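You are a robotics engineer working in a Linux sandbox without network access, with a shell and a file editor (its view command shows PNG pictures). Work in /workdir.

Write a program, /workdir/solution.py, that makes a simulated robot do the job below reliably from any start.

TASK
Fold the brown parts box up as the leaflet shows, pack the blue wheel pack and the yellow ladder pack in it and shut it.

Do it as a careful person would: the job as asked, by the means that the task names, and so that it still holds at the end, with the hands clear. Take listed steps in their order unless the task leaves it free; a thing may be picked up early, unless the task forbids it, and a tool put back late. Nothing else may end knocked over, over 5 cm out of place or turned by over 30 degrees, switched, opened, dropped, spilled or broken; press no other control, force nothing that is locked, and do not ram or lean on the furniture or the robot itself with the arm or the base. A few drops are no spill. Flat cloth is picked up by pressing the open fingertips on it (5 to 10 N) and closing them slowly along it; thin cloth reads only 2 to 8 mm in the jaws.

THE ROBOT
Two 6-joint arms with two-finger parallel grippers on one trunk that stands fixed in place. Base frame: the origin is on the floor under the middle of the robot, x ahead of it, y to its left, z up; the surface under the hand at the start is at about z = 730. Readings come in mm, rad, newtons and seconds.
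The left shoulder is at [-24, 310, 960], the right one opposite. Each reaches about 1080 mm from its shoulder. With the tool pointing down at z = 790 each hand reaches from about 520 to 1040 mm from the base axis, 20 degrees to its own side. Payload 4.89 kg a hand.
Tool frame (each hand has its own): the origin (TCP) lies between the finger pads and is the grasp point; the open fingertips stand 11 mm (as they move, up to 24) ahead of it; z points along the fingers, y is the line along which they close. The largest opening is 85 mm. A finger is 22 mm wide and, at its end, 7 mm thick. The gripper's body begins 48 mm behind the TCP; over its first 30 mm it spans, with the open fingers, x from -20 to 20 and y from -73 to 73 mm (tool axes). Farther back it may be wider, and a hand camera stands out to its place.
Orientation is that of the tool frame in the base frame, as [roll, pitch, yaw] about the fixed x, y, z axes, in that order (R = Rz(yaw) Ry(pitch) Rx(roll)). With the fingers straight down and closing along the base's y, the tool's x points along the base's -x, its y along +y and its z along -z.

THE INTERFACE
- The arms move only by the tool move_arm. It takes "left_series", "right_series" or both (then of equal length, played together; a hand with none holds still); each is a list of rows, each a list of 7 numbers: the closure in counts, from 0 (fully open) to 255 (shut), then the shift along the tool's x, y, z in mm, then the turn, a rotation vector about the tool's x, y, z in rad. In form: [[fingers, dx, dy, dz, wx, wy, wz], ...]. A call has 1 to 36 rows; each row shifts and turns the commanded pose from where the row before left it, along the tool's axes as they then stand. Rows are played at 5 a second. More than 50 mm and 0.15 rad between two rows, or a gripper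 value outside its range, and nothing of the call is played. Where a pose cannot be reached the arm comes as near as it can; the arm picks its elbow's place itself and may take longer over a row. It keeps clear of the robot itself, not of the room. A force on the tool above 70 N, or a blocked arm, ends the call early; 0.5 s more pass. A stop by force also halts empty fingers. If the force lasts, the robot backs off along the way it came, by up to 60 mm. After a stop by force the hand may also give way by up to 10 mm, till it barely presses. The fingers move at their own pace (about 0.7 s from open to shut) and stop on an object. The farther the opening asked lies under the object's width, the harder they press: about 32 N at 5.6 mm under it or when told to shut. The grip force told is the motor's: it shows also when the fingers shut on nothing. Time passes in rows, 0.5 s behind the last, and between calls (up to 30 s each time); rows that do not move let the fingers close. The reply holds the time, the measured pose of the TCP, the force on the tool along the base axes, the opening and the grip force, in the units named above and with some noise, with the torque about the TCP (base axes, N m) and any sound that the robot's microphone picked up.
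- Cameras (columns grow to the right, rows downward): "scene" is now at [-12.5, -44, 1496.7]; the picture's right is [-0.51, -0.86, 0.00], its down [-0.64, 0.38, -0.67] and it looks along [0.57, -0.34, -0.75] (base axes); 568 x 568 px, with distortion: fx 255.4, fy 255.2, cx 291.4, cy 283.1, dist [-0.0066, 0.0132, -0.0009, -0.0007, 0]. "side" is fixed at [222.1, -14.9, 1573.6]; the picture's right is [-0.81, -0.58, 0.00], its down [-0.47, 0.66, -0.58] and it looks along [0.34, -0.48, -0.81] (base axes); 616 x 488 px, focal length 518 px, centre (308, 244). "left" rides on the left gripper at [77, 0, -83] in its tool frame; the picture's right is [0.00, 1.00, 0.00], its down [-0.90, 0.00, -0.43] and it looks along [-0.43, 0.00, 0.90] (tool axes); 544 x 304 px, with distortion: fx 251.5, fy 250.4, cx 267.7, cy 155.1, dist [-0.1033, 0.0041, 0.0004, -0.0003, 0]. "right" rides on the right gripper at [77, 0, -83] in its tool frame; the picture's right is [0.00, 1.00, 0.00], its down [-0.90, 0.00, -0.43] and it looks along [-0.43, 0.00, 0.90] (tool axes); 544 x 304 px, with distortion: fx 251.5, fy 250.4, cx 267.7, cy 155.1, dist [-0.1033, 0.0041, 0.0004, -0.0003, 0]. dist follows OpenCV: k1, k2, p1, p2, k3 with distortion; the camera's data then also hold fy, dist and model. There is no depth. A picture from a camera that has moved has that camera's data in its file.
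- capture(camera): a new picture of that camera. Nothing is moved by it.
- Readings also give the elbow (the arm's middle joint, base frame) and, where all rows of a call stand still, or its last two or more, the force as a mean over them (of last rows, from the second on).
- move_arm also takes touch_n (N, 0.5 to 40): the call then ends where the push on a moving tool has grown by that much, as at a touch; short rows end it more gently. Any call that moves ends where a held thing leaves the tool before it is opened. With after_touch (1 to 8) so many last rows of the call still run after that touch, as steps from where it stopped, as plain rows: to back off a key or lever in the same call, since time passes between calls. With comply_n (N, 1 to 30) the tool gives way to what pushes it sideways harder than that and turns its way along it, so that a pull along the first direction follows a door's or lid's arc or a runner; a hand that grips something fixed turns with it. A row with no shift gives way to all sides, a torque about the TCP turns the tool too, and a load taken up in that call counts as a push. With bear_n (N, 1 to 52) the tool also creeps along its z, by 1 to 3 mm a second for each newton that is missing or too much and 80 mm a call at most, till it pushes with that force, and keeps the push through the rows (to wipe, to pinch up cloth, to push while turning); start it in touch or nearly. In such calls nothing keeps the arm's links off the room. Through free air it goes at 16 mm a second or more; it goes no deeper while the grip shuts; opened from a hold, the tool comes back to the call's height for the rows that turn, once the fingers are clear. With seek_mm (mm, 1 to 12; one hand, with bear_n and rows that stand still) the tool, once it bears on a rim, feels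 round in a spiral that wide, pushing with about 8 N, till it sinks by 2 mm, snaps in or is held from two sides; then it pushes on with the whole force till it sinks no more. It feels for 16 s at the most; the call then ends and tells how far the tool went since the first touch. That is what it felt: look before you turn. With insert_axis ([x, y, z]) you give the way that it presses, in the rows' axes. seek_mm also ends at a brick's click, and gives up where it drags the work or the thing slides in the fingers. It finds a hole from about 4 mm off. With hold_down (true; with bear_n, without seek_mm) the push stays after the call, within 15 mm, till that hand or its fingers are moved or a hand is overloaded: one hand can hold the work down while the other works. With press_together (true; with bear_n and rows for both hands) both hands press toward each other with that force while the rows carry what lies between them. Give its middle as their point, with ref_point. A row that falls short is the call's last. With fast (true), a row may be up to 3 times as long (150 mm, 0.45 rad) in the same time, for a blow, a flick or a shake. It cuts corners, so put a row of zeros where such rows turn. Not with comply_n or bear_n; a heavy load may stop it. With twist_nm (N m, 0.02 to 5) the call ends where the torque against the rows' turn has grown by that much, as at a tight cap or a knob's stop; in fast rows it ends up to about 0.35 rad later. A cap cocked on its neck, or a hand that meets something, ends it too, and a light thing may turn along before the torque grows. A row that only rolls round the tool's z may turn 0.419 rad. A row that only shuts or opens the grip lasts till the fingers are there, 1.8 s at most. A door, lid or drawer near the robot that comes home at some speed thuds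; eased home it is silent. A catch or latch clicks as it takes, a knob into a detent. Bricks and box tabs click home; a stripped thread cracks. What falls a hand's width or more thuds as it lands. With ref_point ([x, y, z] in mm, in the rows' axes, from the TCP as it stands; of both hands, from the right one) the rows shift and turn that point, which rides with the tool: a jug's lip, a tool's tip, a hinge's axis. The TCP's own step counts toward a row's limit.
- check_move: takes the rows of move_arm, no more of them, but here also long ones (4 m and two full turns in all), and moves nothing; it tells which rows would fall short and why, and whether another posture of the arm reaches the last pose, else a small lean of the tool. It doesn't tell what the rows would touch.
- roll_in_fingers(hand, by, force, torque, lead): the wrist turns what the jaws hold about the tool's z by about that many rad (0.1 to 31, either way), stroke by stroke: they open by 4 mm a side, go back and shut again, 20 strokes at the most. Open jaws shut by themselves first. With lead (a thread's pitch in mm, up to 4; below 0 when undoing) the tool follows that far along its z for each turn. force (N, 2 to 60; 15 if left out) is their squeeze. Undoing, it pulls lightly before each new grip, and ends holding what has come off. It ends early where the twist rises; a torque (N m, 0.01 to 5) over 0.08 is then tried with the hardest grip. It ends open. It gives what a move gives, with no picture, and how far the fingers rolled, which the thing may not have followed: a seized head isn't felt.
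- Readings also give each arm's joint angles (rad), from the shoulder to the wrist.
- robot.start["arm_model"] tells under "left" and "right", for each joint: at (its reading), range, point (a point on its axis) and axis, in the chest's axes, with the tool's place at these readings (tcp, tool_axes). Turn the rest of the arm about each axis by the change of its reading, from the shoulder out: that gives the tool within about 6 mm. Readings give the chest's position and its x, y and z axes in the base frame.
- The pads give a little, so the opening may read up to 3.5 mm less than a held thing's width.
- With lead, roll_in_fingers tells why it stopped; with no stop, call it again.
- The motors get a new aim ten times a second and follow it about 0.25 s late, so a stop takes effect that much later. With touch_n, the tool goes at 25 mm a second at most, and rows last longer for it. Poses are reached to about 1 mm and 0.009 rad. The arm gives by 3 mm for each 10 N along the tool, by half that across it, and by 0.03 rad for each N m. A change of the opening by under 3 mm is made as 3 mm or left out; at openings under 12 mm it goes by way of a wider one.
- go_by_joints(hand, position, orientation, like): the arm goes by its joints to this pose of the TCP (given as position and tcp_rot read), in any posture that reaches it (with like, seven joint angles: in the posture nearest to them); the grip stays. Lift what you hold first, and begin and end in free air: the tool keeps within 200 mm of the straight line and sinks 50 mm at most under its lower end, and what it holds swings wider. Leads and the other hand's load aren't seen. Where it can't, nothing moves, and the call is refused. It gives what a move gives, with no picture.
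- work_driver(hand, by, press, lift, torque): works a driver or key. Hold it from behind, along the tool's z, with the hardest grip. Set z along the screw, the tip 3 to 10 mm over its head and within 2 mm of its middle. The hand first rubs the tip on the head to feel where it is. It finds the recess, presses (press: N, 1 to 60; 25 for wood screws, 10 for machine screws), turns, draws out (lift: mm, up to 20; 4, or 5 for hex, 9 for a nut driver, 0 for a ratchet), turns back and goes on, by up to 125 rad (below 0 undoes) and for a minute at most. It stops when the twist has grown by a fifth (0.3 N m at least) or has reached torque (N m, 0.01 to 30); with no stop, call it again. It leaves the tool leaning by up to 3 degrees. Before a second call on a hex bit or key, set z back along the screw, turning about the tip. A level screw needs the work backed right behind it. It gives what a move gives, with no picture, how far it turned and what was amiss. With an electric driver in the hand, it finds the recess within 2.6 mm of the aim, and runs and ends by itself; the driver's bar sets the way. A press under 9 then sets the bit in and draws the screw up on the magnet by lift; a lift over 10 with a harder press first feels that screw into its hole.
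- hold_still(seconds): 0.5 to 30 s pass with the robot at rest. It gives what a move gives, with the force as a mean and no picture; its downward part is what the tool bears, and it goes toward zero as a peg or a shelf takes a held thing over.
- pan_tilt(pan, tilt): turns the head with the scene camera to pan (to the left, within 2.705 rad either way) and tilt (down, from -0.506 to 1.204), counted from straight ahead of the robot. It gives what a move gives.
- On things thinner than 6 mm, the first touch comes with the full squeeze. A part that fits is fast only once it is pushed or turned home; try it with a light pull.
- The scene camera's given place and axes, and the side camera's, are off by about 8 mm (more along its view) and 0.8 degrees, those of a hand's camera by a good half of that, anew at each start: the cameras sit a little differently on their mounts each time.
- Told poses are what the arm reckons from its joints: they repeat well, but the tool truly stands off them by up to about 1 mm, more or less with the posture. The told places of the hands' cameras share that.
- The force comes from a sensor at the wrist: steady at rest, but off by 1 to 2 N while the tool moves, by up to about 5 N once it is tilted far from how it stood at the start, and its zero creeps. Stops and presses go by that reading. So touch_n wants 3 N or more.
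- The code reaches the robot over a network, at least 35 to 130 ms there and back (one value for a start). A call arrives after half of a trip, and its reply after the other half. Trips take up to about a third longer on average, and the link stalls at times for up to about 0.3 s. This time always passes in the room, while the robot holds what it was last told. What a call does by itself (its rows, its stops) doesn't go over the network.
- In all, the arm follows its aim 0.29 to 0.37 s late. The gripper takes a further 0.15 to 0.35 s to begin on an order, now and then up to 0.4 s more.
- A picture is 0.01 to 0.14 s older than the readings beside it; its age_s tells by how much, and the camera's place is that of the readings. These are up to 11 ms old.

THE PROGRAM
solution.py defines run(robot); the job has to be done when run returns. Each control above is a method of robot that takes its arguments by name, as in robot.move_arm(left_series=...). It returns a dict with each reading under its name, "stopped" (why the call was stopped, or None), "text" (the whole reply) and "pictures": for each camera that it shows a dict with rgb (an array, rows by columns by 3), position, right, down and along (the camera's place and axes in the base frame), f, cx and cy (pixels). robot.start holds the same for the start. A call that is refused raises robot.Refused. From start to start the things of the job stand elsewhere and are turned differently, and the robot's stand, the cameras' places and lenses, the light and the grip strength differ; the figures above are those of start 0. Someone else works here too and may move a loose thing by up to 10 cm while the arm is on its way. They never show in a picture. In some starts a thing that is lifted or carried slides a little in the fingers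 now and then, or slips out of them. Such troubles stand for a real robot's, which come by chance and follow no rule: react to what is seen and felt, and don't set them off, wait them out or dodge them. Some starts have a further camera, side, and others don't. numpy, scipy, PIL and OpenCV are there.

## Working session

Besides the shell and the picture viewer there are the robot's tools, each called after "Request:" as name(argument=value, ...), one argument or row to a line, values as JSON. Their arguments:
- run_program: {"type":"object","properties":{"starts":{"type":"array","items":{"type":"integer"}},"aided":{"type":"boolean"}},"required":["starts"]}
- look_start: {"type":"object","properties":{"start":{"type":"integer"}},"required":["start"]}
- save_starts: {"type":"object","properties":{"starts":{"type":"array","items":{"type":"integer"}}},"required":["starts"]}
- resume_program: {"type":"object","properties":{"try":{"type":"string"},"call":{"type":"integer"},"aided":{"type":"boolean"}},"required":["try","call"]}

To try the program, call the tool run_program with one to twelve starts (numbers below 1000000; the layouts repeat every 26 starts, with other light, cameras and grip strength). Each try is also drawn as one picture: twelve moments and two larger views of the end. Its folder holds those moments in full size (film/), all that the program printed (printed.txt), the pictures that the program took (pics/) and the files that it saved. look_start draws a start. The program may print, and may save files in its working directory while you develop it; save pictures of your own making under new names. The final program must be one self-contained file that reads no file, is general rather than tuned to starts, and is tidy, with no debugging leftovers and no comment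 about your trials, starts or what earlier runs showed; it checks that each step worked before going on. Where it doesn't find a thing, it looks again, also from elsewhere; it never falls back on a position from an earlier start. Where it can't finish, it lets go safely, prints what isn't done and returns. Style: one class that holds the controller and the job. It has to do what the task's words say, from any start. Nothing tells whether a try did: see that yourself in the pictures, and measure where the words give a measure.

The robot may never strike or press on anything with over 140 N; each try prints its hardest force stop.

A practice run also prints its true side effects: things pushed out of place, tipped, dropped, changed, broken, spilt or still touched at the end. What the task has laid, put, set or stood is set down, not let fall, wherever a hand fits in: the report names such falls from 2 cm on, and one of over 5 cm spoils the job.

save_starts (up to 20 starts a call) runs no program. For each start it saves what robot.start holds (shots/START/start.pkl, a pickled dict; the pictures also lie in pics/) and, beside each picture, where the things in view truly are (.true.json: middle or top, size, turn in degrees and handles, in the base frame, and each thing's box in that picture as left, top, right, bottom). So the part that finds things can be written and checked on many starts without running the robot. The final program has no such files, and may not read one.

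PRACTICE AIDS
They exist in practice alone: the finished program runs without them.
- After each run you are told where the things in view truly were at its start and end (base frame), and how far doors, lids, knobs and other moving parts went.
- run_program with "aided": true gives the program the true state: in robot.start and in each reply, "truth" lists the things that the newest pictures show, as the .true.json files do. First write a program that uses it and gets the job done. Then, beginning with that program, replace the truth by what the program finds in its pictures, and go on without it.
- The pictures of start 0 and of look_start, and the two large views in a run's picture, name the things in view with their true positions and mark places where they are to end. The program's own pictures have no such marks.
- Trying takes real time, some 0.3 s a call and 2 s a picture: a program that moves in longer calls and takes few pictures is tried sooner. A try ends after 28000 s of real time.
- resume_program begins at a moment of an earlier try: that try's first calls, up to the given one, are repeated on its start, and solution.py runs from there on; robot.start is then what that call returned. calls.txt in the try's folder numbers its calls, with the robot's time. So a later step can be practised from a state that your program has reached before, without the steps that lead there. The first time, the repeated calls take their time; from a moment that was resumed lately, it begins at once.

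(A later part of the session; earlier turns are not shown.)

```bash
cd /workdir; sed -n 1,420p job.py
```

```text
"""Folds the brown parts box up, packs the blue and the yellow pack in it and shuts it.

Lengths are in mm, angles in degrees. A pose is (TCP position, tool axes, opening).
The box's frame has its origin under the middle of its floor, y toward the lid and x to the right.
The box is known as a dict of x, y, z, yaw and the angle by which each panel is folded up.
"""
import re

import cv2
import numpy as np
from scipy.optimize import least_squares
from scipy.spatial.transform import Rotation

HANDS = ("left", "right")
SIDE = {"left": -1, "right": 1}
OTHER = {"left": "right", "right": "left"}
ARM_BASE = {"left": np.array([60.0, 420.0, 960.0]), "right": np.array([60.0, -420.0, 960.0])}
HAND_CAMERA = np.array([77.0, 0.0, -83.0])
X, Y, Z = np.eye(3)
TABLE_Z = 730.0
CARD = 3.0
PACKS = {"blue": (100.0, 46.0, 17.0), "yellow": (120.0, 34.0, 17.0)}
CELL = 5.0
GRID = np.stack(np.meshgrid(np.arange(100, 1400, CELL), np.arange(-1100, 900, CELL)), -1)


# ---------------------------------------------------------------- geometry

def vec(*values):
    return np.array(values, float)


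def unit(v):
    return v / np.linalg.norm(v)


def rot(axis, angle):
    return Rotation.from_rotvec(np.radians(angle) * np.asarray(axis, float)).as_matrix()


def heading(angle):
    return vec(np.cos(np.radians(angle)), np.sin(np.radians(angle)), 0)


def rising(angle):
    """The direction that rises by this angle from the box's y axis."""
    return np.roll(heading(angle), 1)


def bearing(v):
    return np.degrees(np.arctan2(v[1], v[0]))


def wrap(angle):
    return (angle + 180) % 360 - 180


def place_of(thing):
    return vec(thing["x"], thing["y"], thing["z"])


def mirrored(*half):
    return [*half, *[(-x, y) for x, y in half]]


def prism(outline, height):
    return np.array([(x, y, z) for z in (0, height) for x, y in outline], float)


def blank_panels():
    """For each panel: the panel it hangs on, a point of its crease, where it points to, its corners."""
    panels = {
        "floor": (None, (0, 61.5), 270, mirrored((81.5, -61.5), (81.5, 61.5))),
        "front wall": ("floor", (0, -61.5), 270, mirrored((82, -61.5), (82, -104.6))),
        "wall top": ("front wall", (0, -104.6), 270, mirrored((80, -104.6), (80, -111.4))),
        "inner wall": ("wall top", (0, -111.4), 270, mirrored((79, -111.4), (76, -151))),
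        "back wall": ("floor", (0, 61.5), 90, mirrored((82, 61.5), (82, 104.9))),
        "lid": ("back wall", (0, 104.9), 90, mirrored((77.5, 104.9), (77.5, 217.6))),
        "flap": ("lid", (0, 217.6), 90, mirrored((71, 217.6), (60, 253))),
    }
    for hand, k in SIDE.items():
        for name, parent, (x, y), out, outline in (
                ("side", "floor", (81.5, 0), 90 - 90 * k,
                 ((81.5, -58.3), (125, -58.3), (125, 58.3), (81.5, 58.3))),
                ("front ear", f"{hand} side", (100, -58.3), 270,
                 ((85, -58.3), (123, -58.3), (123, -93), (114, -113), (85, -113))),
                ("back ear", f"{hand} side", (100, 58.3), 90,
                 ((85, 58.3), (123, 58.3), (123, 90), (113, 109), (85, 109))),
                ("wing", "lid", (77.5, 175), 90 - 90 * k,
                 ((77.5, 110), (95, 120), (106, 133), (112, 150), (112, 199), (77.5, 211)))):
            panels[f"{hand} {name}"] = parent, (k * x, y), out, [(k * u, v) for u, v in outline]
    return {name: (parent, vec(*crease, CARD / 2), heading(out - 90), prism(outline, CARD))
            for name, (parent, crease, out, outline) in panels.items()}


PANELS = blank_panels()


def box_shape(box):
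    """The corners of every panel. The angles of floor and back wall both count from the table."""
    frames, solids = {None: (rot(Z, box["yaw"]), place_of(box))}, []
    for name, (parent, crease, axis, corners) in PANELS.items():
        turn = rot(axis, box.get(name, 0) + (box.get("floor", 0) if name == "back wall" else 0))
        r, p = frames[parent]
        r, p = frames[name] = r @ turn, p + r @ (crease - turn @ crease)
        solids.append(p + corners @ r.T)
    return solids


def pack_axes(pack):
    return rot(Z, pack["yaw"]) @ rot(Y, pack["pitch"])


def pack_shape(pack):
    length, width, height = PACKS[pack["colour"]]
    corners = prism(mirrored((length / 2, width / 2), (length / 2, -width / 2)), height) - Z * height / 2
    return [place_of(pack) + corners @ pack_axes(pack).T]


# ---------------------------------------------------------------- poses

def tip_depth(opening):
    """How far the fingertips stand ahead of the TCP."""
    return 11 + 0.92 * (np.sqrt(57.15 ** 2 - (opening / 2 - 4.9) ** 2) - 43.04)


def tool_axes(camera, lean=0.0, toward=0.0):
    """Fingers down with the hand's camera on one heading, then the hand leant toward another."""
    return rot(heading(toward + 90), lean) @ rot(Z, camera) @ np.diag([1.0, -1.0, -1.0])


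def tip_pose(point, axes, opening=0.0, at=(0.0, 0.0)):
    """The pose that puts the fingertips, or the spot `at` on their end face, on a point."""
    return point - axes @ vec(*at, tip_depth(opening)), axes, opening


def box_pose(box, point, camera, lean=0.0, toward=0.0, opening=0.0, at=(0.0, 0.0)):
    """A fingertip pose given in the box's frame."""
    axes = tool_axes(camera + box["yaw"], lean, toward + box["yaw"])
    return tip_pose(place_of(box) + rot(Z, box["yaw"]) @ np.asarray(point, float), axes, opening, at)


def view_pose(point, camera, lean, distance, opening=0.0):
    """The pose from which the hand's camera has a point well clear of the fingers."""
    axes = tool_axes(camera, lean, camera)
    return point + distance * rot(heading(camera + 90), lean + 15) @ Z - axes @ HAND_CAMERA, axes, opening


def raised(pose, by, opening=None):
    return pose[0] + by * Z, pose[1], pose[2] if opening is None else opening


def spin(r0, r1):
    return Rotation.from_matrix(r0.T @ r1).as_rotvec()


def between(a, b, t):
    return a[0] + t * (b[0] - a[0]), a[1] @ Rotation.from_rotvec(t * spin(a[1], b[1])).as_matrix(), b[2]


def row(a, b):
    closure = 255.0 if b[2] <= 0 else float(np.clip((85.2 - b[2]) / 0.3365, 0, 255))
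    return [closure, *map(float, a[1].T @ (b[0] - a[0])), *map(float, spin(a[1], b[1]))]


def wrist(hand, position, along):
    """The axis of the wrist's middle joint, and how far the arm is stretched for it."""
    centre = position - 242 * along - ARM_BASE[hand]
    sideways = heading(bearing(centre) + 90 - SIDE[hand] * np.degrees(np.arcsin(min(1, 134 / np.hypot(*centre[:2])))))
    axis = unit(np.cross(along, sideways))
    link = centre - 100 * axis
    return axis, np.linalg.norm(link - sideways * (link @ sideways))


def wrist_roll(hand, pose):
    axis = wrist(hand, pose[0], pose[1][:, 2])[0]
    return bearing((-axis @ pose[1][:, 0], axis @ pose[1][:, 1]))


def spare_reach(hand, pose):
    return 808 - wrist(hand, pose[0], pose[1][:, 2])[1]


def reachable(hand, pose):
    return spare_reach(hand, pose) > 0 and abs(wrist_roll(hand, pose)) < 165


# ---------------------------------------------------------------- pictures

def grown(mask, size):
    return cv2.dilate(mask.astype(np.uint8), np.ones((size, size), np.uint8)) > 0


def shrunk(mask, size):
    return ~grown(~mask, size)


def largest(mask):
    count, labels, stats, _ = cv2.connectedComponentsWithStats(mask.astype(np.uint8))
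    return labels == 1 + stats[1:, cv2.CC_STAT_AREA].argmax() if count > 1 else mask


def drawn(hulls, size):
    mask = np.zeros(size, np.uint8)
    for hull in hulls:
        cv2.fillConvexPoly(mask, np.round(np.clip(hull, -3000, 3000) * 16).astype(np.int32), 1, shift=4)
    return mask > 0


def filled(mask):
    return drawn([cv2.convexHull(cv2.findNonZero(mask.astype(np.uint8)))[:, 0]] if mask.any() else [], mask.shape)


def read_picture(picture):
    """Undistorts a picture and sorts its pixels by their tint against the green table's."""
    lens = np.array([[picture["f"], 0, picture["cx"]], [0, picture.get("fy", picture["f"]), picture["cy"]], [0, 0, 1]])
    rgb = cv2.undistort(np.asarray(picture["rgb"], np.float32), lens, np.array(picture.get("dist", np.zeros(5)), float))
    logs = np.log(cv2.GaussianBlur(rgb, (0, 0), 0.8) + 4)
    red, yellow, lit = logs[..., 0] - logs[..., 1], logs[..., 1] - logs[..., 2], logs.max(2) > np.log(34)
    green = lit & (yellow - red > 0.25) & (red < -0.04) & (yellow > 0.05)
    cast = (np.median(red[green]), np.median(yellow[green])) if green.mean() > 0.02 else (-0.16, 0.24)
    red, yellow = red - cast[0], yellow - cast[1]
    return {"lens": lens, "position": np.array(picture["position"], float),
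            "axes": np.array([picture["right"], picture["down"], picture["along"]], float).T,
            "lit": lit, "reddish": red > 0.205,
            "table": lit & (abs(red) < 0.12) & (abs(yellow) < 0.13),
            "card": lit & (abs(red - 0.41) < 0.13) & (abs(yellow - 0.14) < 0.14),
            "blue": lit & (yellow < -0.35) & (red < 0.14),
            "yellow": lit & (yellow > 0.42) & (red > 0.22)}


def remounted(view, mount):
    """The view with its camera shifted (mm) and turned (degrees) along the camera's own axes."""
    return {**view, "position": view["position"] + view["axes"] @ mount[:3], "axes": view["axes"] @ rot(mount[3:], 1)}


def project(view, points):
    seen = (points - view["position"]) @ view["axes"]
    seen[..., 2] = np.maximum(seen[..., 2], 5)
    return ((seen / seen[..., 2:]) @ view["lens"].T)[..., :2]


def outlines(view, solids):
    pixels = np.split(project(view, np.vstack(solids)), np.cumsum([len(s) for s in solids])[:-1])
    return [p[cv2.convexHull(p.astype(np.float32), returnPoints=False)[:, 0]] for p in pixels]


def outside(points, hulls):
    """The signed distance of points from the union of convex outlines."""
    distances = []
    for hull in hulls:
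        edge = np.roll(hull, -1, 0) - hull
        normal = edge[:, ::-1] * (1, -1) / np.maximum(np.hypot(*edge.T), 1e-9)[:, None]
        distances.append((points @ normal.T - (hull * normal).sum(1)).max(1))
    return np.min(distances, 0)


def border(mask, valid):
    points = []
    for dy, dx in ((0, 1), (1, 0)):
        v, u = np.nonzero((mask[dy:, dx:] != mask[:len(mask) - dy, :mask.shape[1] - dx]) & valid[dy:, dx:])
        points.append(np.c_[u + dx / 2, v + dy / 2])
    return np.vstack(points)


def evidence(view, thing, solids):
    """Each pixel's vote for or against the thing, and the points at which its outline shows."""
    if "colour" not in thing:
        valid = grown(shrunk(view["card"], 3), 9) & grown(shrunk(view["table"], 3), 9) & shrunk(view["lit"], 3)
        return view["card"].astype(np.float32) - view["table"], border(view["reddish"], valid)
    near = grown(drawn(outlines(view, solids), view["lit"].shape), 61)
    coloured = grown(shrunk(view[thing["colour"]], 3), 3) & near
    coloured &= largest(grown(coloured, 13))
    whole = filled(coloured)
    return whole.astype(np.float32) - (view["lit"] & ~whole), border(whole, grown(coloured, 5))


def fit(shape, thing, views, steps, scan=()):
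    """Moves a model onto what the views show: first by overlap, then by its outline.

    `steps` names the free figures, each with its scale; those in `scan` are tried at all angles.
    Gives the thing with `seen`, the count of outline points that it explains, and `clash`,
    the share of it that the pictures contradict.
    """
    clues, expected = [evidence(view, thing, shape(thing)) for view in views], thing

    def hulls(trial):
        solids = shape(trial)
        return [outlines(view, solids) for view in views]

    def covered(trial):
        return np.concatenate([votes[drawn(h, votes.shape)] for (votes, _), h in zip(clues, hulls(trial))])

    def overlap(trial):
        return covered(trial).sum() - sum(abs(trial[key] - expected[key]) / step for key, step in steps.items())

    def moved(change):
        return {**thing, **{key: thing[key] + step * c for (key, step), c in zip(steps.items(), change)}}

    def misfit(change):
        return np.concatenate([outside(points, h) for points, h in zip(edges, hulls(moved(change)))] + [0.5 * change])

    for size in (8, 4, 2, 1, 0.5):
        for key in scan if size in (2, 1) else ():
            thing = max([thing] + [{**thing, key: angle} for angle in range(-40, 141, 10)], key=overlap)
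        best = overlap(thing)
        for _ in range(8):
            before = best
            for key in steps if size <= 2 else ("x", "y", "yaw"):
                for sign in (1, -1):
                    trial = {**thing, key: thing[key] + sign * size * steps[key]}
                    if (score := overlap(trial)) > best:
                        thing, best = trial, score
                        break
            if best == before:
                break
    edges = [points[abs(outside(points, h)) < 5] for (_, points), h in zip(clues, hulls(thing))]
    result = least_squares(misfit, np.zeros(len(steps)), loss="cauchy", f_scale=0.7, xtol=1e-3, ftol=1e-4, max_nfev=20)
    thing, votes = moved(result.x), covered(moved(result.x))
    return {**thing, "seen": int((abs(result.fun[:-len(steps)]) < 1.5).sum()), "clash": (votes < 0).sum() / (1 + len(votes))}


def from_above(view, colour, z):
    """Where a colour shows on a level plane, on GRID."""
    pixels = project(view, np.dstack([GRID, np.full(GRID.shape[:2], z)])).astype(np.float32)
    return cv2.remap(view[colour].astype(np.float32), pixels[..., 0], pixels[..., 1], cv2.INTER_LINEAR)


def cells(points):
    index = np.round((np.asarray(points)[..., :2] - GRID[0, 0]) / CELL).astype(int)
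    return index[..., 1].clip(0, GRID.shape[0] - 1), index[..., 0].clip(0, GRID.shape[1] - 1)


def best_match(votes, shape, thing, turns):
    """Where on GRID, and how turned, a flat thing has most votes on it and fewest round it."""
    n, best = int(abs(np.vstack(shape({**thing, "x": 0, "y": 0, "yaw": 0}))[:, :2]).max() / CELL) + 8, (-np.inf, thing)
    votes = cv2.copyMakeBorder(votes.astype(np.float32), n, n, n, n, cv2.BORDER_CONSTANT)
    for yaw in turns:
        solids = shape({**thing, "x": 0, "y": 0, "yaw": yaw})
        mask = drawn([cv2.convexHull((s[:, :2] / CELL + n).astype(np.float32))[:, 0] for s in solids], (2 * n + 1,) * 2)
        score = cv2.matchTemplate(votes, (2.0 * mask - grown(mask, 9)).astype(np.float32), cv2.TM_CCORR) / mask.sum()
        at = np.unravel_index(score.argmax(), score.shape)
        if score[at] > best[0]:
            best = score[at], {**thing, "x": GRID[at][0], "y": GRID[at][1], "yaw": yaw}
    return best


def clearance(mask):
    return CELL * cv2.distanceTransform(mask.astype(np.uint8), cv2.DIST_L2, 5)


BOX_STEPS = {"x": 2, "y": 2, "yaw": 1}
PACK_STEPS = {"x": 1.5, "y": 1.5, "z": 1.5, "yaw": 1.5, "pitch": 1.5}


class Job:
    """The controller of both arms, and the job."""

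    def __init__(self, robot):
        self.robot = robot
        self.state = robot.start
        self.aim = {hand: (*self.measured(hand), 85.0) for hand in HANDS}
        self.pressing = set()
        self.mounts = {camera: np.zeros(6) for camera in (*HANDS, "scene")}
        self.box = {"x": 0.0, "y": 0.0, "z": TABLE_Z, "yaw": 0.0, **dict.fromkeys(PANELS, 0.0)}
        self.packs = {colour: None for colour in PACKS}
        self.packed = []
        self.table = self.from_edge = self.from_things = self.work_place = None

    # ------------------------------------------------------------ moving

    def measured(self, hand):
        return (np.array(self.state[hand + "_position"], float),
                Rotation.from_euler("xyz", self.state[hand + "_tcp_rot"]).as_matrix())

    def play(self, paths, step=35.0, turn=0.12, rest=0, **options):
        """Takes each hand through its poses. False if a touch that was asked for ended the move."""
        paths = {hand: path if isinstance(path, list) else [path] for hand, path in paths.items()}
        track = {hand: [self.aim[hand]] for hand in paths}
        for i in range(max(map(len, paths.values()))):
            legs = {hand: (track[hand][-1], path[min(i, len(path) - 1)]) for hand, path in paths.items()}
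            n = max(int(max(np.linalg.norm(b[0] - a[0]) / step, np.linalg.norm(spin(a[1], b[1])) / turn) - 1e-6) + 1
                    for a, b in legs.values())
            for hand, (a, b) in legs.items():
                track[hand] += [between(a, b, (k + 1) / n) for k in range(n)]
        track = {hand: poses[1:] + poses[-1:] * rest for hand, poses in track.items()}
        while rows := min(36, *map(len, track.values())):
            series = {hand + "_series": [row(a, b) for a, b in zip([self.aim[hand]] + poses, poses[:rows])]
                      for hand, poses in track.items()}
            self.state = self.robot.move_arm(**series, **options)
            stopped = self.state["stopped"] or ""
            short = any("out of reach" in key for key in self.state)
            at = re.search(r"row (\d+)", stopped)
            done = int(np.clip(int(at.group(1)), 1, rows)) if at else rows
            for hand, poses in track.items():
                goal = poses[done - 1]
                self.aim[hand] = (*self.measured(hand), goal[2]) if stopped or short or "bear_n" in options else goal
                if short and np.linalg.norm(self.aim[hand][0] - goal[0]) > 12:
                    raise RuntimeError(f"the {hand} hand can't reach")
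            if stopped and "held thing" not in stopped:
                if "touch_n" in options:
                    return False
                raise RuntimeError(stopped)
            if stopped and done < rows:
                return self.play({hand: poses[done:] for hand, poses in track.items()}, step, turn, **options)
            track = {hand: poses[done:] for hand, poses in track.items()}
        return True

    def shifted(self, hand, shift):
        position, axes, opening = self.aim[hand]
        return position + shift, axes, opening

    def grip(self, hand, opening):
        self.play({hand: raised(self.aim[hand], 0, opening)}, rest=4)
        return self.state[hand + "_width"]

    def touch(self, hand, shift, newtons=3.0, step=1.5):
        """Moves by up to `shift`; True if something was met on the way."""
        start, along = self.aim[hand], unit(shift)
        if self.play({hand: self.shifted(hand, shift)}, step=step, touch_n=newtons):
```

```bash
cd /workdir; sed -n 420,800p job.py
```

```text
        if self.play({hand: self.shifted(hand, shift)}, step=step, touch_n=newtons):
            return False
        self.aim[hand] = start[0] + along * (along @ (self.measured(hand)[0] - start[0])), start[1], start[2]
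        return True

    def press(self, hand, newtons):
        """Presses straight down, and keeps it up while the other hand works."""
        self.pressing.add(hand)
        self.play({hand: self.aim[hand]}, rest=8, bear_n=newtons, hold_down=True,
                  insert_axis=[float(v) for v in self.aim[hand][1].T @ -Z])

    def ease_off(self, hand):
        """Ends a press. The arm's aim lies under the hand until it is free."""
        if hand in self.pressing:
            self.pressing.discard(hand)
            self.play({hand: self.shifted(hand, 20 * Z)}, step=4, rest=2)
            self.aim[hand] = (*self.measured(hand), self.aim[hand][2])

    def travel(self, hand, goal, over=None):
        """Goes up, across at `over` above the table, and gently down. The wrist rolls the way that its range allows."""
        self.ease_off(hand)
        if np.linalg.norm(self.measured(hand)[0] - self.aim[hand][0]) > 1.5:
            self.aim[hand] = (*self.measured(hand), self.aim[hand][2])
        start = self.aim[hand]
        top = np.vstack(box_shape(self.box))[:, 2].max() + 45 if over is None else self.box["z"] + over
        a, b = (vec(*pose[0][:2], max(pose[0][2], top + 24)) for pose in (start, goal))
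        roll, goal_roll = wrist_roll(hand, start), wrist_roll(hand, goal)
        path = [(a, start[1], start[2])]
        n = int(1 + max(abs(goal_roll - roll) / 24, np.linalg.norm(goal[1][:, 2] - start[1][:, 2]) / 0.4))
        for t in np.arange(1, n + 1) / n:
            position, along = a + t * (b - a), unit(start[1][:, 2] + t * (goal[1][:, 2] - start[1][:, 2]))
            camera = rot(along, roll + t * (goal_roll - roll)) @ -wrist(hand, position, along)[0]
            path.append((position, np.c_[camera, np.cross(along, camera), along], goal[2]))
        path += [raised(goal, up) for up in (40, 22, 10, 3) if goal[0][2] + up < b[2]] + [goal]
        self.play({hand: path}, step=45, turn=0.145)

    def stand_aside(self, hand):
        camera = bearing(ARM_BASE[hand] - vec(480, -480 * SIDE[hand], 0))
        self.travel(hand, tip_pose(vec(480, -480 * SIDE[hand], 1000), tool_axes(camera), self.aim[hand][2]))

    # ------------------------------------------------------------ poses at the box

    def world(self, point):
        return place_of(self.box) + rot(Z, self.box["yaw"]) @ np.asarray(point, float)

    def local(self, point):
        return rot(Z, -self.box["yaw"]) @ (point - place_of(self.box))

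    def pose(self, point, camera, lean=0.0, toward=0.0, opening=0.0, at=(0.0, 0.0)):
        return box_pose(self.box, point, camera, lean, toward, opening, at)

    def turned(self, pose, point, axis, angle):
        turn, centre = rot(rot(Z, self.box["yaw"]) @ axis, angle), self.world(point)
        return centre + turn @ (pose[0] - centre), turn @ pose[1], pose[2]

    def hold(self, hand, point, toward, newtons):
        """Pins the box down with one hand, leant out of the other's way."""
        self.travel(hand, self.pose(vec(*point) + 9 * Z, toward, 30, toward))
        self.press(hand, newtons)

    def stand_by(self, hand):
        """Goes to the hand's own side of the box, from where its camera sees all of it."""
        self.travel(hand, view_pose(self.world((0, 40, 0)), self.box["yaw"] + 90 - 90 * SIDE[hand], 25, 400))

    # ------------------------------------------------------------ seeing

    def view(self, camera):
        self.state = {**self.state, **self.robot.capture(camera=camera)}
        return remounted(read_picture(self.state["pictures"][camera]), self.mounts[camera])

    def peer(self, hand, point, distance):
        """A picture of a point from the arm's own side, leaning as much as the reach needs."""
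        camera = bearing(ARM_BASE[hand] - point)
        poses = [view_pose(point, camera, lean, distance, 85.0) for lean in (0, 10, 20, 30, 40)]
        self.travel(hand, next((pose for pose in poses if spare_reach(hand, pose) > 10), poses[-1]))
        return self.view(hand)

    def nearer_hand(self, *points):
        return min(HANDS, key=lambda hand: max(abs(np.hypot(*(p - ARM_BASE[hand])[:2]) - 600) for p in points))

    def look(self, expected=None, hands=HANDS):
        """Measures the box anew, and the angles of the panels named, which may be other than expected."""
        expected = expected or {}
        loose = [name for name in PANELS if name in expected]
        self.box.update(expected)
        for attempt in range(3):
            for hand in hands:
                self.stand_by(hand)
            views = [self.view(hand) for hand in hands]
            box = fit(box_shape, self.box, views, {**BOX_STEPS, **dict.fromkeys(loose, 4)}, loose)
            if box["seen"] < 120 * len(hands) or box["clash"] > 0.08:
                box = fit(box_shape, self.box, [self.view("scene")], BOX_STEPS)
                if box["seen"] > 60:
                    self.box = box
                continue
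            moved, self.box = np.linalg.norm(place_of(box) - place_of(self.box)), box
            if moved < 25 or attempt == 2:
                return
        raise RuntimeError("the box isn't to be seen as it should be")

    def find_blank(self, views):
        votes = sum(from_above(v, "card", TABLE_Z + CARD) - from_above(v, "table", TABLE_Z) for v in views)
        score, box = best_match(votes.clip(-1, 1), box_shape, self.box, range(0, 360, 6))
        if score > 0.75:
            self.box = box
        return score > 0.75

    def sight_pack(self, colour, views):
        pack = {"colour": colour, "z": self.box["z"] + 17, "pitch": 0.0}
        top = pack["z"] + PACKS[colour][2] / 2
        votes = sum(from_above(v, colour, top) - 0.3 * from_above(v, "table", top) for v in views)
        score, pack = best_match(votes.clip(0, 1) * grown(self.table, 9), pack_shape, pack, range(0, 180, 10))
        return pack if score > 0.2 else None

    def survey(self):
        """Finds the blank and the packs, and maps the table and what stands on it."""
        views = [read_picture(self.state["pictures"][camera]) for camera in self.mounts if camera in self.state["pictures"]]
        pan, tilt = self.state["head pan, tilt"]
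        for turn in (0.0, 0.5, -0.5, None):
            if self.find_blank(views):
                break
            if turn is None:
                raise RuntimeError("the blank isn't to be seen")
            for hand in HANDS:
                self.stand_aside(hand)
            self.robot.pan_tilt(pan=pan + turn, tilt=tilt)
            views = [self.view(camera) for camera in self.mounts]
        hand = self.nearer_hand(place_of(self.box))
        self.stand_aside(OTHER[hand])
        self.see_blank(hand)
        views += [self.view(camera) for camera in self.mounts]
        for view in views:
            box = fit(box_shape, self.box, [view], BOX_STEPS)
            if box["seen"] > 100 and np.linalg.norm(place_of(self.box) - place_of(box)) < 50:
                view["position"] = view["position"] + place_of(self.box) - place_of(box)
        green = largest(shrunk(sum(from_above(view, "table", TABLE_Z) for view in views) > 0.6, 3))
        blank = drawn([cv2.convexHull(((s[:, :2] - GRID[0, 0]) / CELL).astype(np.float32))[:, 0] for s in box_shape(self.box)],
                      green.shape)
        self.table = filled(green)
        things = shrunk(self.table & ~grown(green, 3) & ~grown(blank, 5), 5)
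        self.from_edge = clearance(self.table) - clearance(~self.table)
        self.from_things = clearance(~grown(things, 5))
        self.packs = {colour: self.sight_pack(colour, views) for colour in PACKS}
        self.work_place = self.choose_work_place()

    def see_blank(self, hand):
        for _ in range(3):
            view = self.peer(hand, self.world((0, 45, 0)), 430)
            box = fit(box_shape, self.box, [view], BOX_STEPS)
            if box["seen"] > 250 and box["clash"] < 0.04:
                self.box = box
                return
            self.find_blank([view, self.view("scene")])
        raise RuntimeError("the blank isn't to be seen")

    def calibrate(self):
        """Finds how the hands' cameras sit on their mounts, from views of the flat blank from all sides."""
        shots = []
        for hand in HANDS:
            self.stand_aside(OTHER[hand])
            own = 90 - 90 * SIDE[hand]
            for camera, lean, distance, y in ((180 - own, 0, 330, 45), (270, 5, 400, 45), (own, 0, 230, 0), (own, 25, 400, 40)):
                self.travel(hand, view_pose(self.world((0, y, 0)), self.box["yaw"] + camera, lean, distance))
                view = self.view(hand)
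                solids = box_shape(fit(box_shape, self.box, [view], {**BOX_STEPS, "z": 2}))
                points = evidence(view, self.box, solids)[1]
                shots.append((hand, view, points[abs(outside(points, outlines(view, solids))) < 3]))
        spread = np.r_[20, 20, 1, 5, [4, 4, 4, 0.5, 0.5, 0.5] * 2]

        def unpack(change):
            change = change * spread
            box = {**self.box, **{key: self.box[key] + c for key, c in zip(("x", "y", "z", "yaw"), change)}}
            return box, dict(zip(HANDS, change[4:].reshape(2, 6)))

        def misfit(change):
            box, mounts = unpack(change)
            solids = box_shape(box)
            return np.concatenate([outside(points, outlines(remounted(view, mounts[hand]), solids))
                                   for hand, view, points in shots] + [3 * change])

        result = least_squares(misfit, np.zeros(len(spread)), loss="soft_l1", f_scale=0.7, max_nfev=40)
        if (abs(result.fun) < 1.5).mean() < 0.8:
            raise RuntimeError("the views of the blank don't agree")
        self.box, mounts = unpack(result.x)
        for hand in HANDS:
            self.mounts[hand] += mounts[hand]

    # ------------------------------------------------------------ laying the blank out

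    def choose_work_place(self):
        """Where both hands reach all round the blank, with table under it and room behind it."""
        outline = prism(mirrored((70, -150), (125, -100), (135, 0), (125, 200), (60, 265)), 0)
        farthest = (("left", (-30, 261, 90), 180), ("left", (-25, 35, 90), 120, 30, 120),
                    ("right", (120, 175, 130), 270), ("right", (25, 35, 90), 60, 30, 60))

        def strain(box):
            spots = cells(place_of(box) + outline @ rot(Z, box["yaw"]).T)
            margins = [self.from_edge[spots].min(), self.from_things[spots].min() - 50, np.hypot(box["x"], box["y"]) - 510,
                       *(spare_reach(hand, box_pose(box, *pose)) for hand, *pose in farthest)]
            return np.exp(-vec(*margins) / 20).sum() + (box["turn"] / 50) ** 2

        def placed(x, y, turn):
            yaw = np.mean([bearing(vec(x, y, 0) - ARM_BASE[hand]) for hand in HANDS]) - 90 + turn
            return {"x": x, "y": y, "z": TABLE_Z, "yaw": yaw, "turn": turn}

        near = min((placed(x, y, 0) for x in range(480, 721, 30) for y in range(-200, 281, 30)), key=strain)
        return min((placed(near["x"] + x, near["y"] + y, turn) for x in range(-30, 31, 10) for y in range(-30, 31, 10)
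                    for turn in range(-15, 16, 5)), key=strain)

    def turning_place(self, middle, goal):
        """A spot near the goal where the blank, with this middle, can spin without brushing anything."""
        spots = goal + 15 * vec(*[(x - 12, y - 12, 0) for x, y in np.ndindex(25, 25)])
        cost = (10 * np.maximum(250 - self.from_things[cells(spots)], 0) + 10 * np.maximum(150 - self.from_edge[cells(spots)], 0)
                + np.linalg.norm(spots - goal, axis=1) + 0.3 * np.linalg.norm(spots - middle, axis=1))
        return spots[cost.argmin()]

    def drag(self, hand, shift, turn):
        """Slides the blank under the open fingertips. It turns only while it slides, so they also circle."""
        laps = np.ceil(abs(turn) / 50) if abs(turn) > 4 else 0
        start, n = self.world((0, 40, CARD)) - 0.12 * shift, int(max(16 * laps, np.linalg.norm(shift) / 15)) + 1

        def at(t, up):
            camera = bearing(ARM_BASE[hand] - start - shift / 2) + turn * (t - 0.5)
            return tip_pose(start + t * shift + 25 * (heading(360 * laps * t) - X) + up * Z, tool_axes(camera), 85.0)

        self.travel(hand, at(0, 10))
        if not self.touch(hand, -16 * Z):
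            raise RuntimeError("the blank isn't under the fingers")
        down = self.aim[hand][0][2] - at(0, 0)[0][2] - 5
        self.play({hand: at(0, down)}, step=2)
        self.play({hand: [at(t, down) for t in np.arange(1, n + 1) / n]}, rest=2)
        self.play({hand: self.shifted(hand, 14 * Z)}, step=4)

    def lay_out(self):
        """Brings the blank to the work place. It follows the fingers only in part, so each stroke is measured."""
        goal = place_of(self.work_place) + 40 * heading(self.work_place["yaw"] + 90)
        hand = self.nearer_hand(self.world((0, 40, 0)), goal)
        spin_at = self.turning_place(self.world((0, 40, 0)), goal)
        self.stand_aside(OTHER[hand])
        for _ in range(14):
            middle, turn = self.world((0, 40, 0)), wrap(self.work_place["yaw"] - self.box["yaw"])
            shift = (goal if abs(turn) < 25 else spin_at) - middle
            if np.linalg.norm(shift) < 10 and abs(turn) < 4:
                return
            if abs(turn) >= 25 and np.linalg.norm(shift) > 45:
                turn = 0.0
            shift, turn = shift * min(1, 180 / (np.linalg.norm(shift) + 1e-6)), np.clip(turn, -130, 130)
            self.drag(hand, shift / 0.8, turn / 0.45)
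            middle, self.box["yaw"] = middle + shift, self.box["yaw"] + turn
            self.box["x"], self.box["y"], _ = middle - 40 * heading(self.box["yaw"] + 90)
            self.see_blank(hand)
        if np.linalg.norm(shift) > 30 or abs(turn) > 12:
            raise RuntimeError("the blank doesn't slide")

    # ------------------------------------------------------------ folding

    def until(self, done, action, expected, hands=HANDS, tries=3):
        """Does a step, and again while the pictures show that it hasn't worked."""
        for _ in range(tries):
            try:
                action()
            except RuntimeError as trouble:
                print("Interrupted:", trouble)
                self.draw_back(hands)
            self.look(expected, hands)
            if done():
                return
        raise RuntimeError("it doesn't stay as it is folded")

    def draw_back(self, hands):
        for hand in hands:
            self.ease_off(hand)
            if 0 < self.state[hand + "_width"] - self.aim[hand][2] and self.state[hand + "_width"] > 1.5:
                self.grip(hand, min(85.0, self.state[hand + "_width"] + 20))
            self.play({hand: self.shifted(hand, -30 * self.aim[hand][1][:, 2])}, step=8)

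    def lift_edge(self, hand, panel, crease, out, length):
        """Feels for a flat panel's edge and pushes on it, along an arc, till the panel stands at 60 degrees.

        Gives the function that puts the finger at a distance from the crease and a height.
        """
        along, crease = heading(out), vec(*crease, 0)
        camera = 270 if out != 90 else 90 - 90 * SIDE[hand]
        face = (0, -7 * np.sign(heading(camera - 90) @ along))

        def finger(distance, height, lean=0.0):
            return self.pose(crease + distance * along + (height + 7 * np.sin(np.radians(lean))) * Z, camera, lean, out, at=face)

        self.travel(hand, finger(length + 8, 7))
        self.touch(hand, -11 * Z)
        met = self.touch(hand, rot(Z, self.box["yaw"]) @ along * -16, 9, 1)
        position, axes, _ = self.aim[hand]
        felt = self.local(position + axes @ vec(*face, tip_depth(0))) - crease
        if self.box[panel] < 8:
            if not met or abs(felt @ along - length) > 6:
                raise RuntimeError(f"the {panel}'s edge isn't where it was seen")
            crease = crease + (felt @ along - length + 1) * along
        crease = crease + np.clip(felt[2], -2, 2) * Z

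        def arc(angle, radius, lean=0.0):
            c, s, _ = heading(angle)
            return finger(radius * c + CARD / 2 * s, radius * s, lean)

        self.play({hand: [arc(angle, length - 7.5) for angle in range(0, 61, 5)]}, step=4)
        return finger, arc

    def fold_side(self, hand):
        """Card springs half way back, so the side is folded almost flat onto the floor."""
        k, side = SIDE[hand], f"{hand} side"

        def fold():
            self.hold(OTHER[hand], (-20 * k, 0, CARD), 90 + 90 * k, 40)
            _, arc = self.lift_edge(hand, side, (81.5 * k, 0), 90 - 90 * k, 43.5)
            self.play({hand: [arc(angle, 33) for angle in range(70, 141, 10)]}, step=6)
            self.play({hand: [self.pose((x * k, 0, z), 270) for x, z in ((57, 17), (55, 9), (55, 3))]}, step=2, rest=3)
            self.play({hand: [arc(angle, 33) for angle in range(140, 59, -20)]}, step=10)
            self.stand_by(hand)

        self.until(lambda: self.box[side] > 78, fold, {side: 90, f"{hand} front ear": -40, f"{hand} back ear": -40})

    def fold_ear(self, hand, end):
        """Walks the shut fingers round the side's end, so that they sweep the ear in."""
        k, e, ear = SIDE[hand], 1 if end == "back" else -1, f"{hand} {end} ear"

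        def peg(angle):
            return self.pose(vec(81.5 * k, 58.3 * e, 5) + 36 * heading(90 * e + k * e * angle), 270)

        def fold():
            if end == "front":
                self.hold(OTHER[hand], (-25 * k, 35, CARD), 90 + 30 * k, 35)
            else:
                self.hold(OTHER[hand], (-30 * k, -53, 53), 270 - 30 * k, 25)
            self.travel(hand, peg(-72))
            self.play({hand: [peg(angle) for angle in np.linspace(-66, 122, 24)]}, step=6, rest=2)
            self.play({hand: [peg(angle) for angle in np.linspace(110, 45, 7)]}, step=8)
            self.stand_by(hand)

        self.until(lambda: self.box[ear] > 60, fold, {ear: 77, f"{hand} side": self.box[f"{hand} side"]})

    def crease_front(self):
        """Tips the box forward by a side wall: the table bends the front wall up enough to get a finger under it."""
        hand, k = "left", -1

        def pinch(tip, opening):
            pose = raised(self.pose((81.5 * k, -35, 11), 270), 0, opening)
            return self.turned(self.turned(pose, (81.5 * k, -35, 25), X, -15), (0, -61.5, CARD / 2), X, tip)

        def fold():
            self.travel(hand, pinch(0, 30))
            if self.grip(hand, 0) < 1:
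                raise RuntimeError("the side wall isn't between the fingers")
            self.play({hand: [pinch(tip, 0) for tip in np.linspace(0, 51, 11)]}, rest=2)
            self.play({hand: [pinch(tip, 0) for tip in np.linspace(51, 0, 10)]}, rest=2)
            self.grip(hand, 30)
            self.play({hand: self.shifted(hand, 50 * Z)})

        self.until(lambda: self.box["front wall"] > 13, fold, {"front wall": 20})

    def on_inner_wall(self, hand, angles, lean, radius, deeper=0.0):
        """The finger on the inner wall's outer face, for these angles of front wall, wall top and inner wall."""
        front, top, inner = 180 - np.cumsum(angles)
        point = (vec(0, -61.5, CARD / 2) + 43.1 * rising(front) + 6.8 * rising(top) + radius * rising(inner)
                 + (CARD / 2 - deeper) * rising(inner + 90))
        point = point + 7 * np.sign(inner - lean) * (rising(inner) - rising(lean))
        return self.pose(point, 90 - 90 * SIDE[hand], lean, 270)

    def fold_front(self):
        """Raises the front wall, rolls it over the ears and presses the inner wall's tabs home against the other hand."""
        hand, backer = "right", "left"

        def finger(front, top, inner, lean, radius=27, deeper=0):
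            return self.on_inner_wall(hand, (front, top, inner), lean, radius, deeper)

        def backstop(y):
            return self.pose((0, y, 40), 270, 45, 270, at=(-9, 0))

        def fold():
            self.hold(backer, (-35, 35, CARD), 140, 35)
            self.travel(hand, self.pose((0, -175, 8), 0, 35, 270))
            self.play({hand: [self.pose((0, -140, 14), 0, 35, 270)] + [finger(a, 3, 3, 35) for a in range(40, 71, 10)]}, step=6)
            self.play({hand: [finger(*q) for q in ((85, 5, 5, 30), (92, 15, 12, 30), (92, 35, 12, 25), (92, 55, 12, 15),
```

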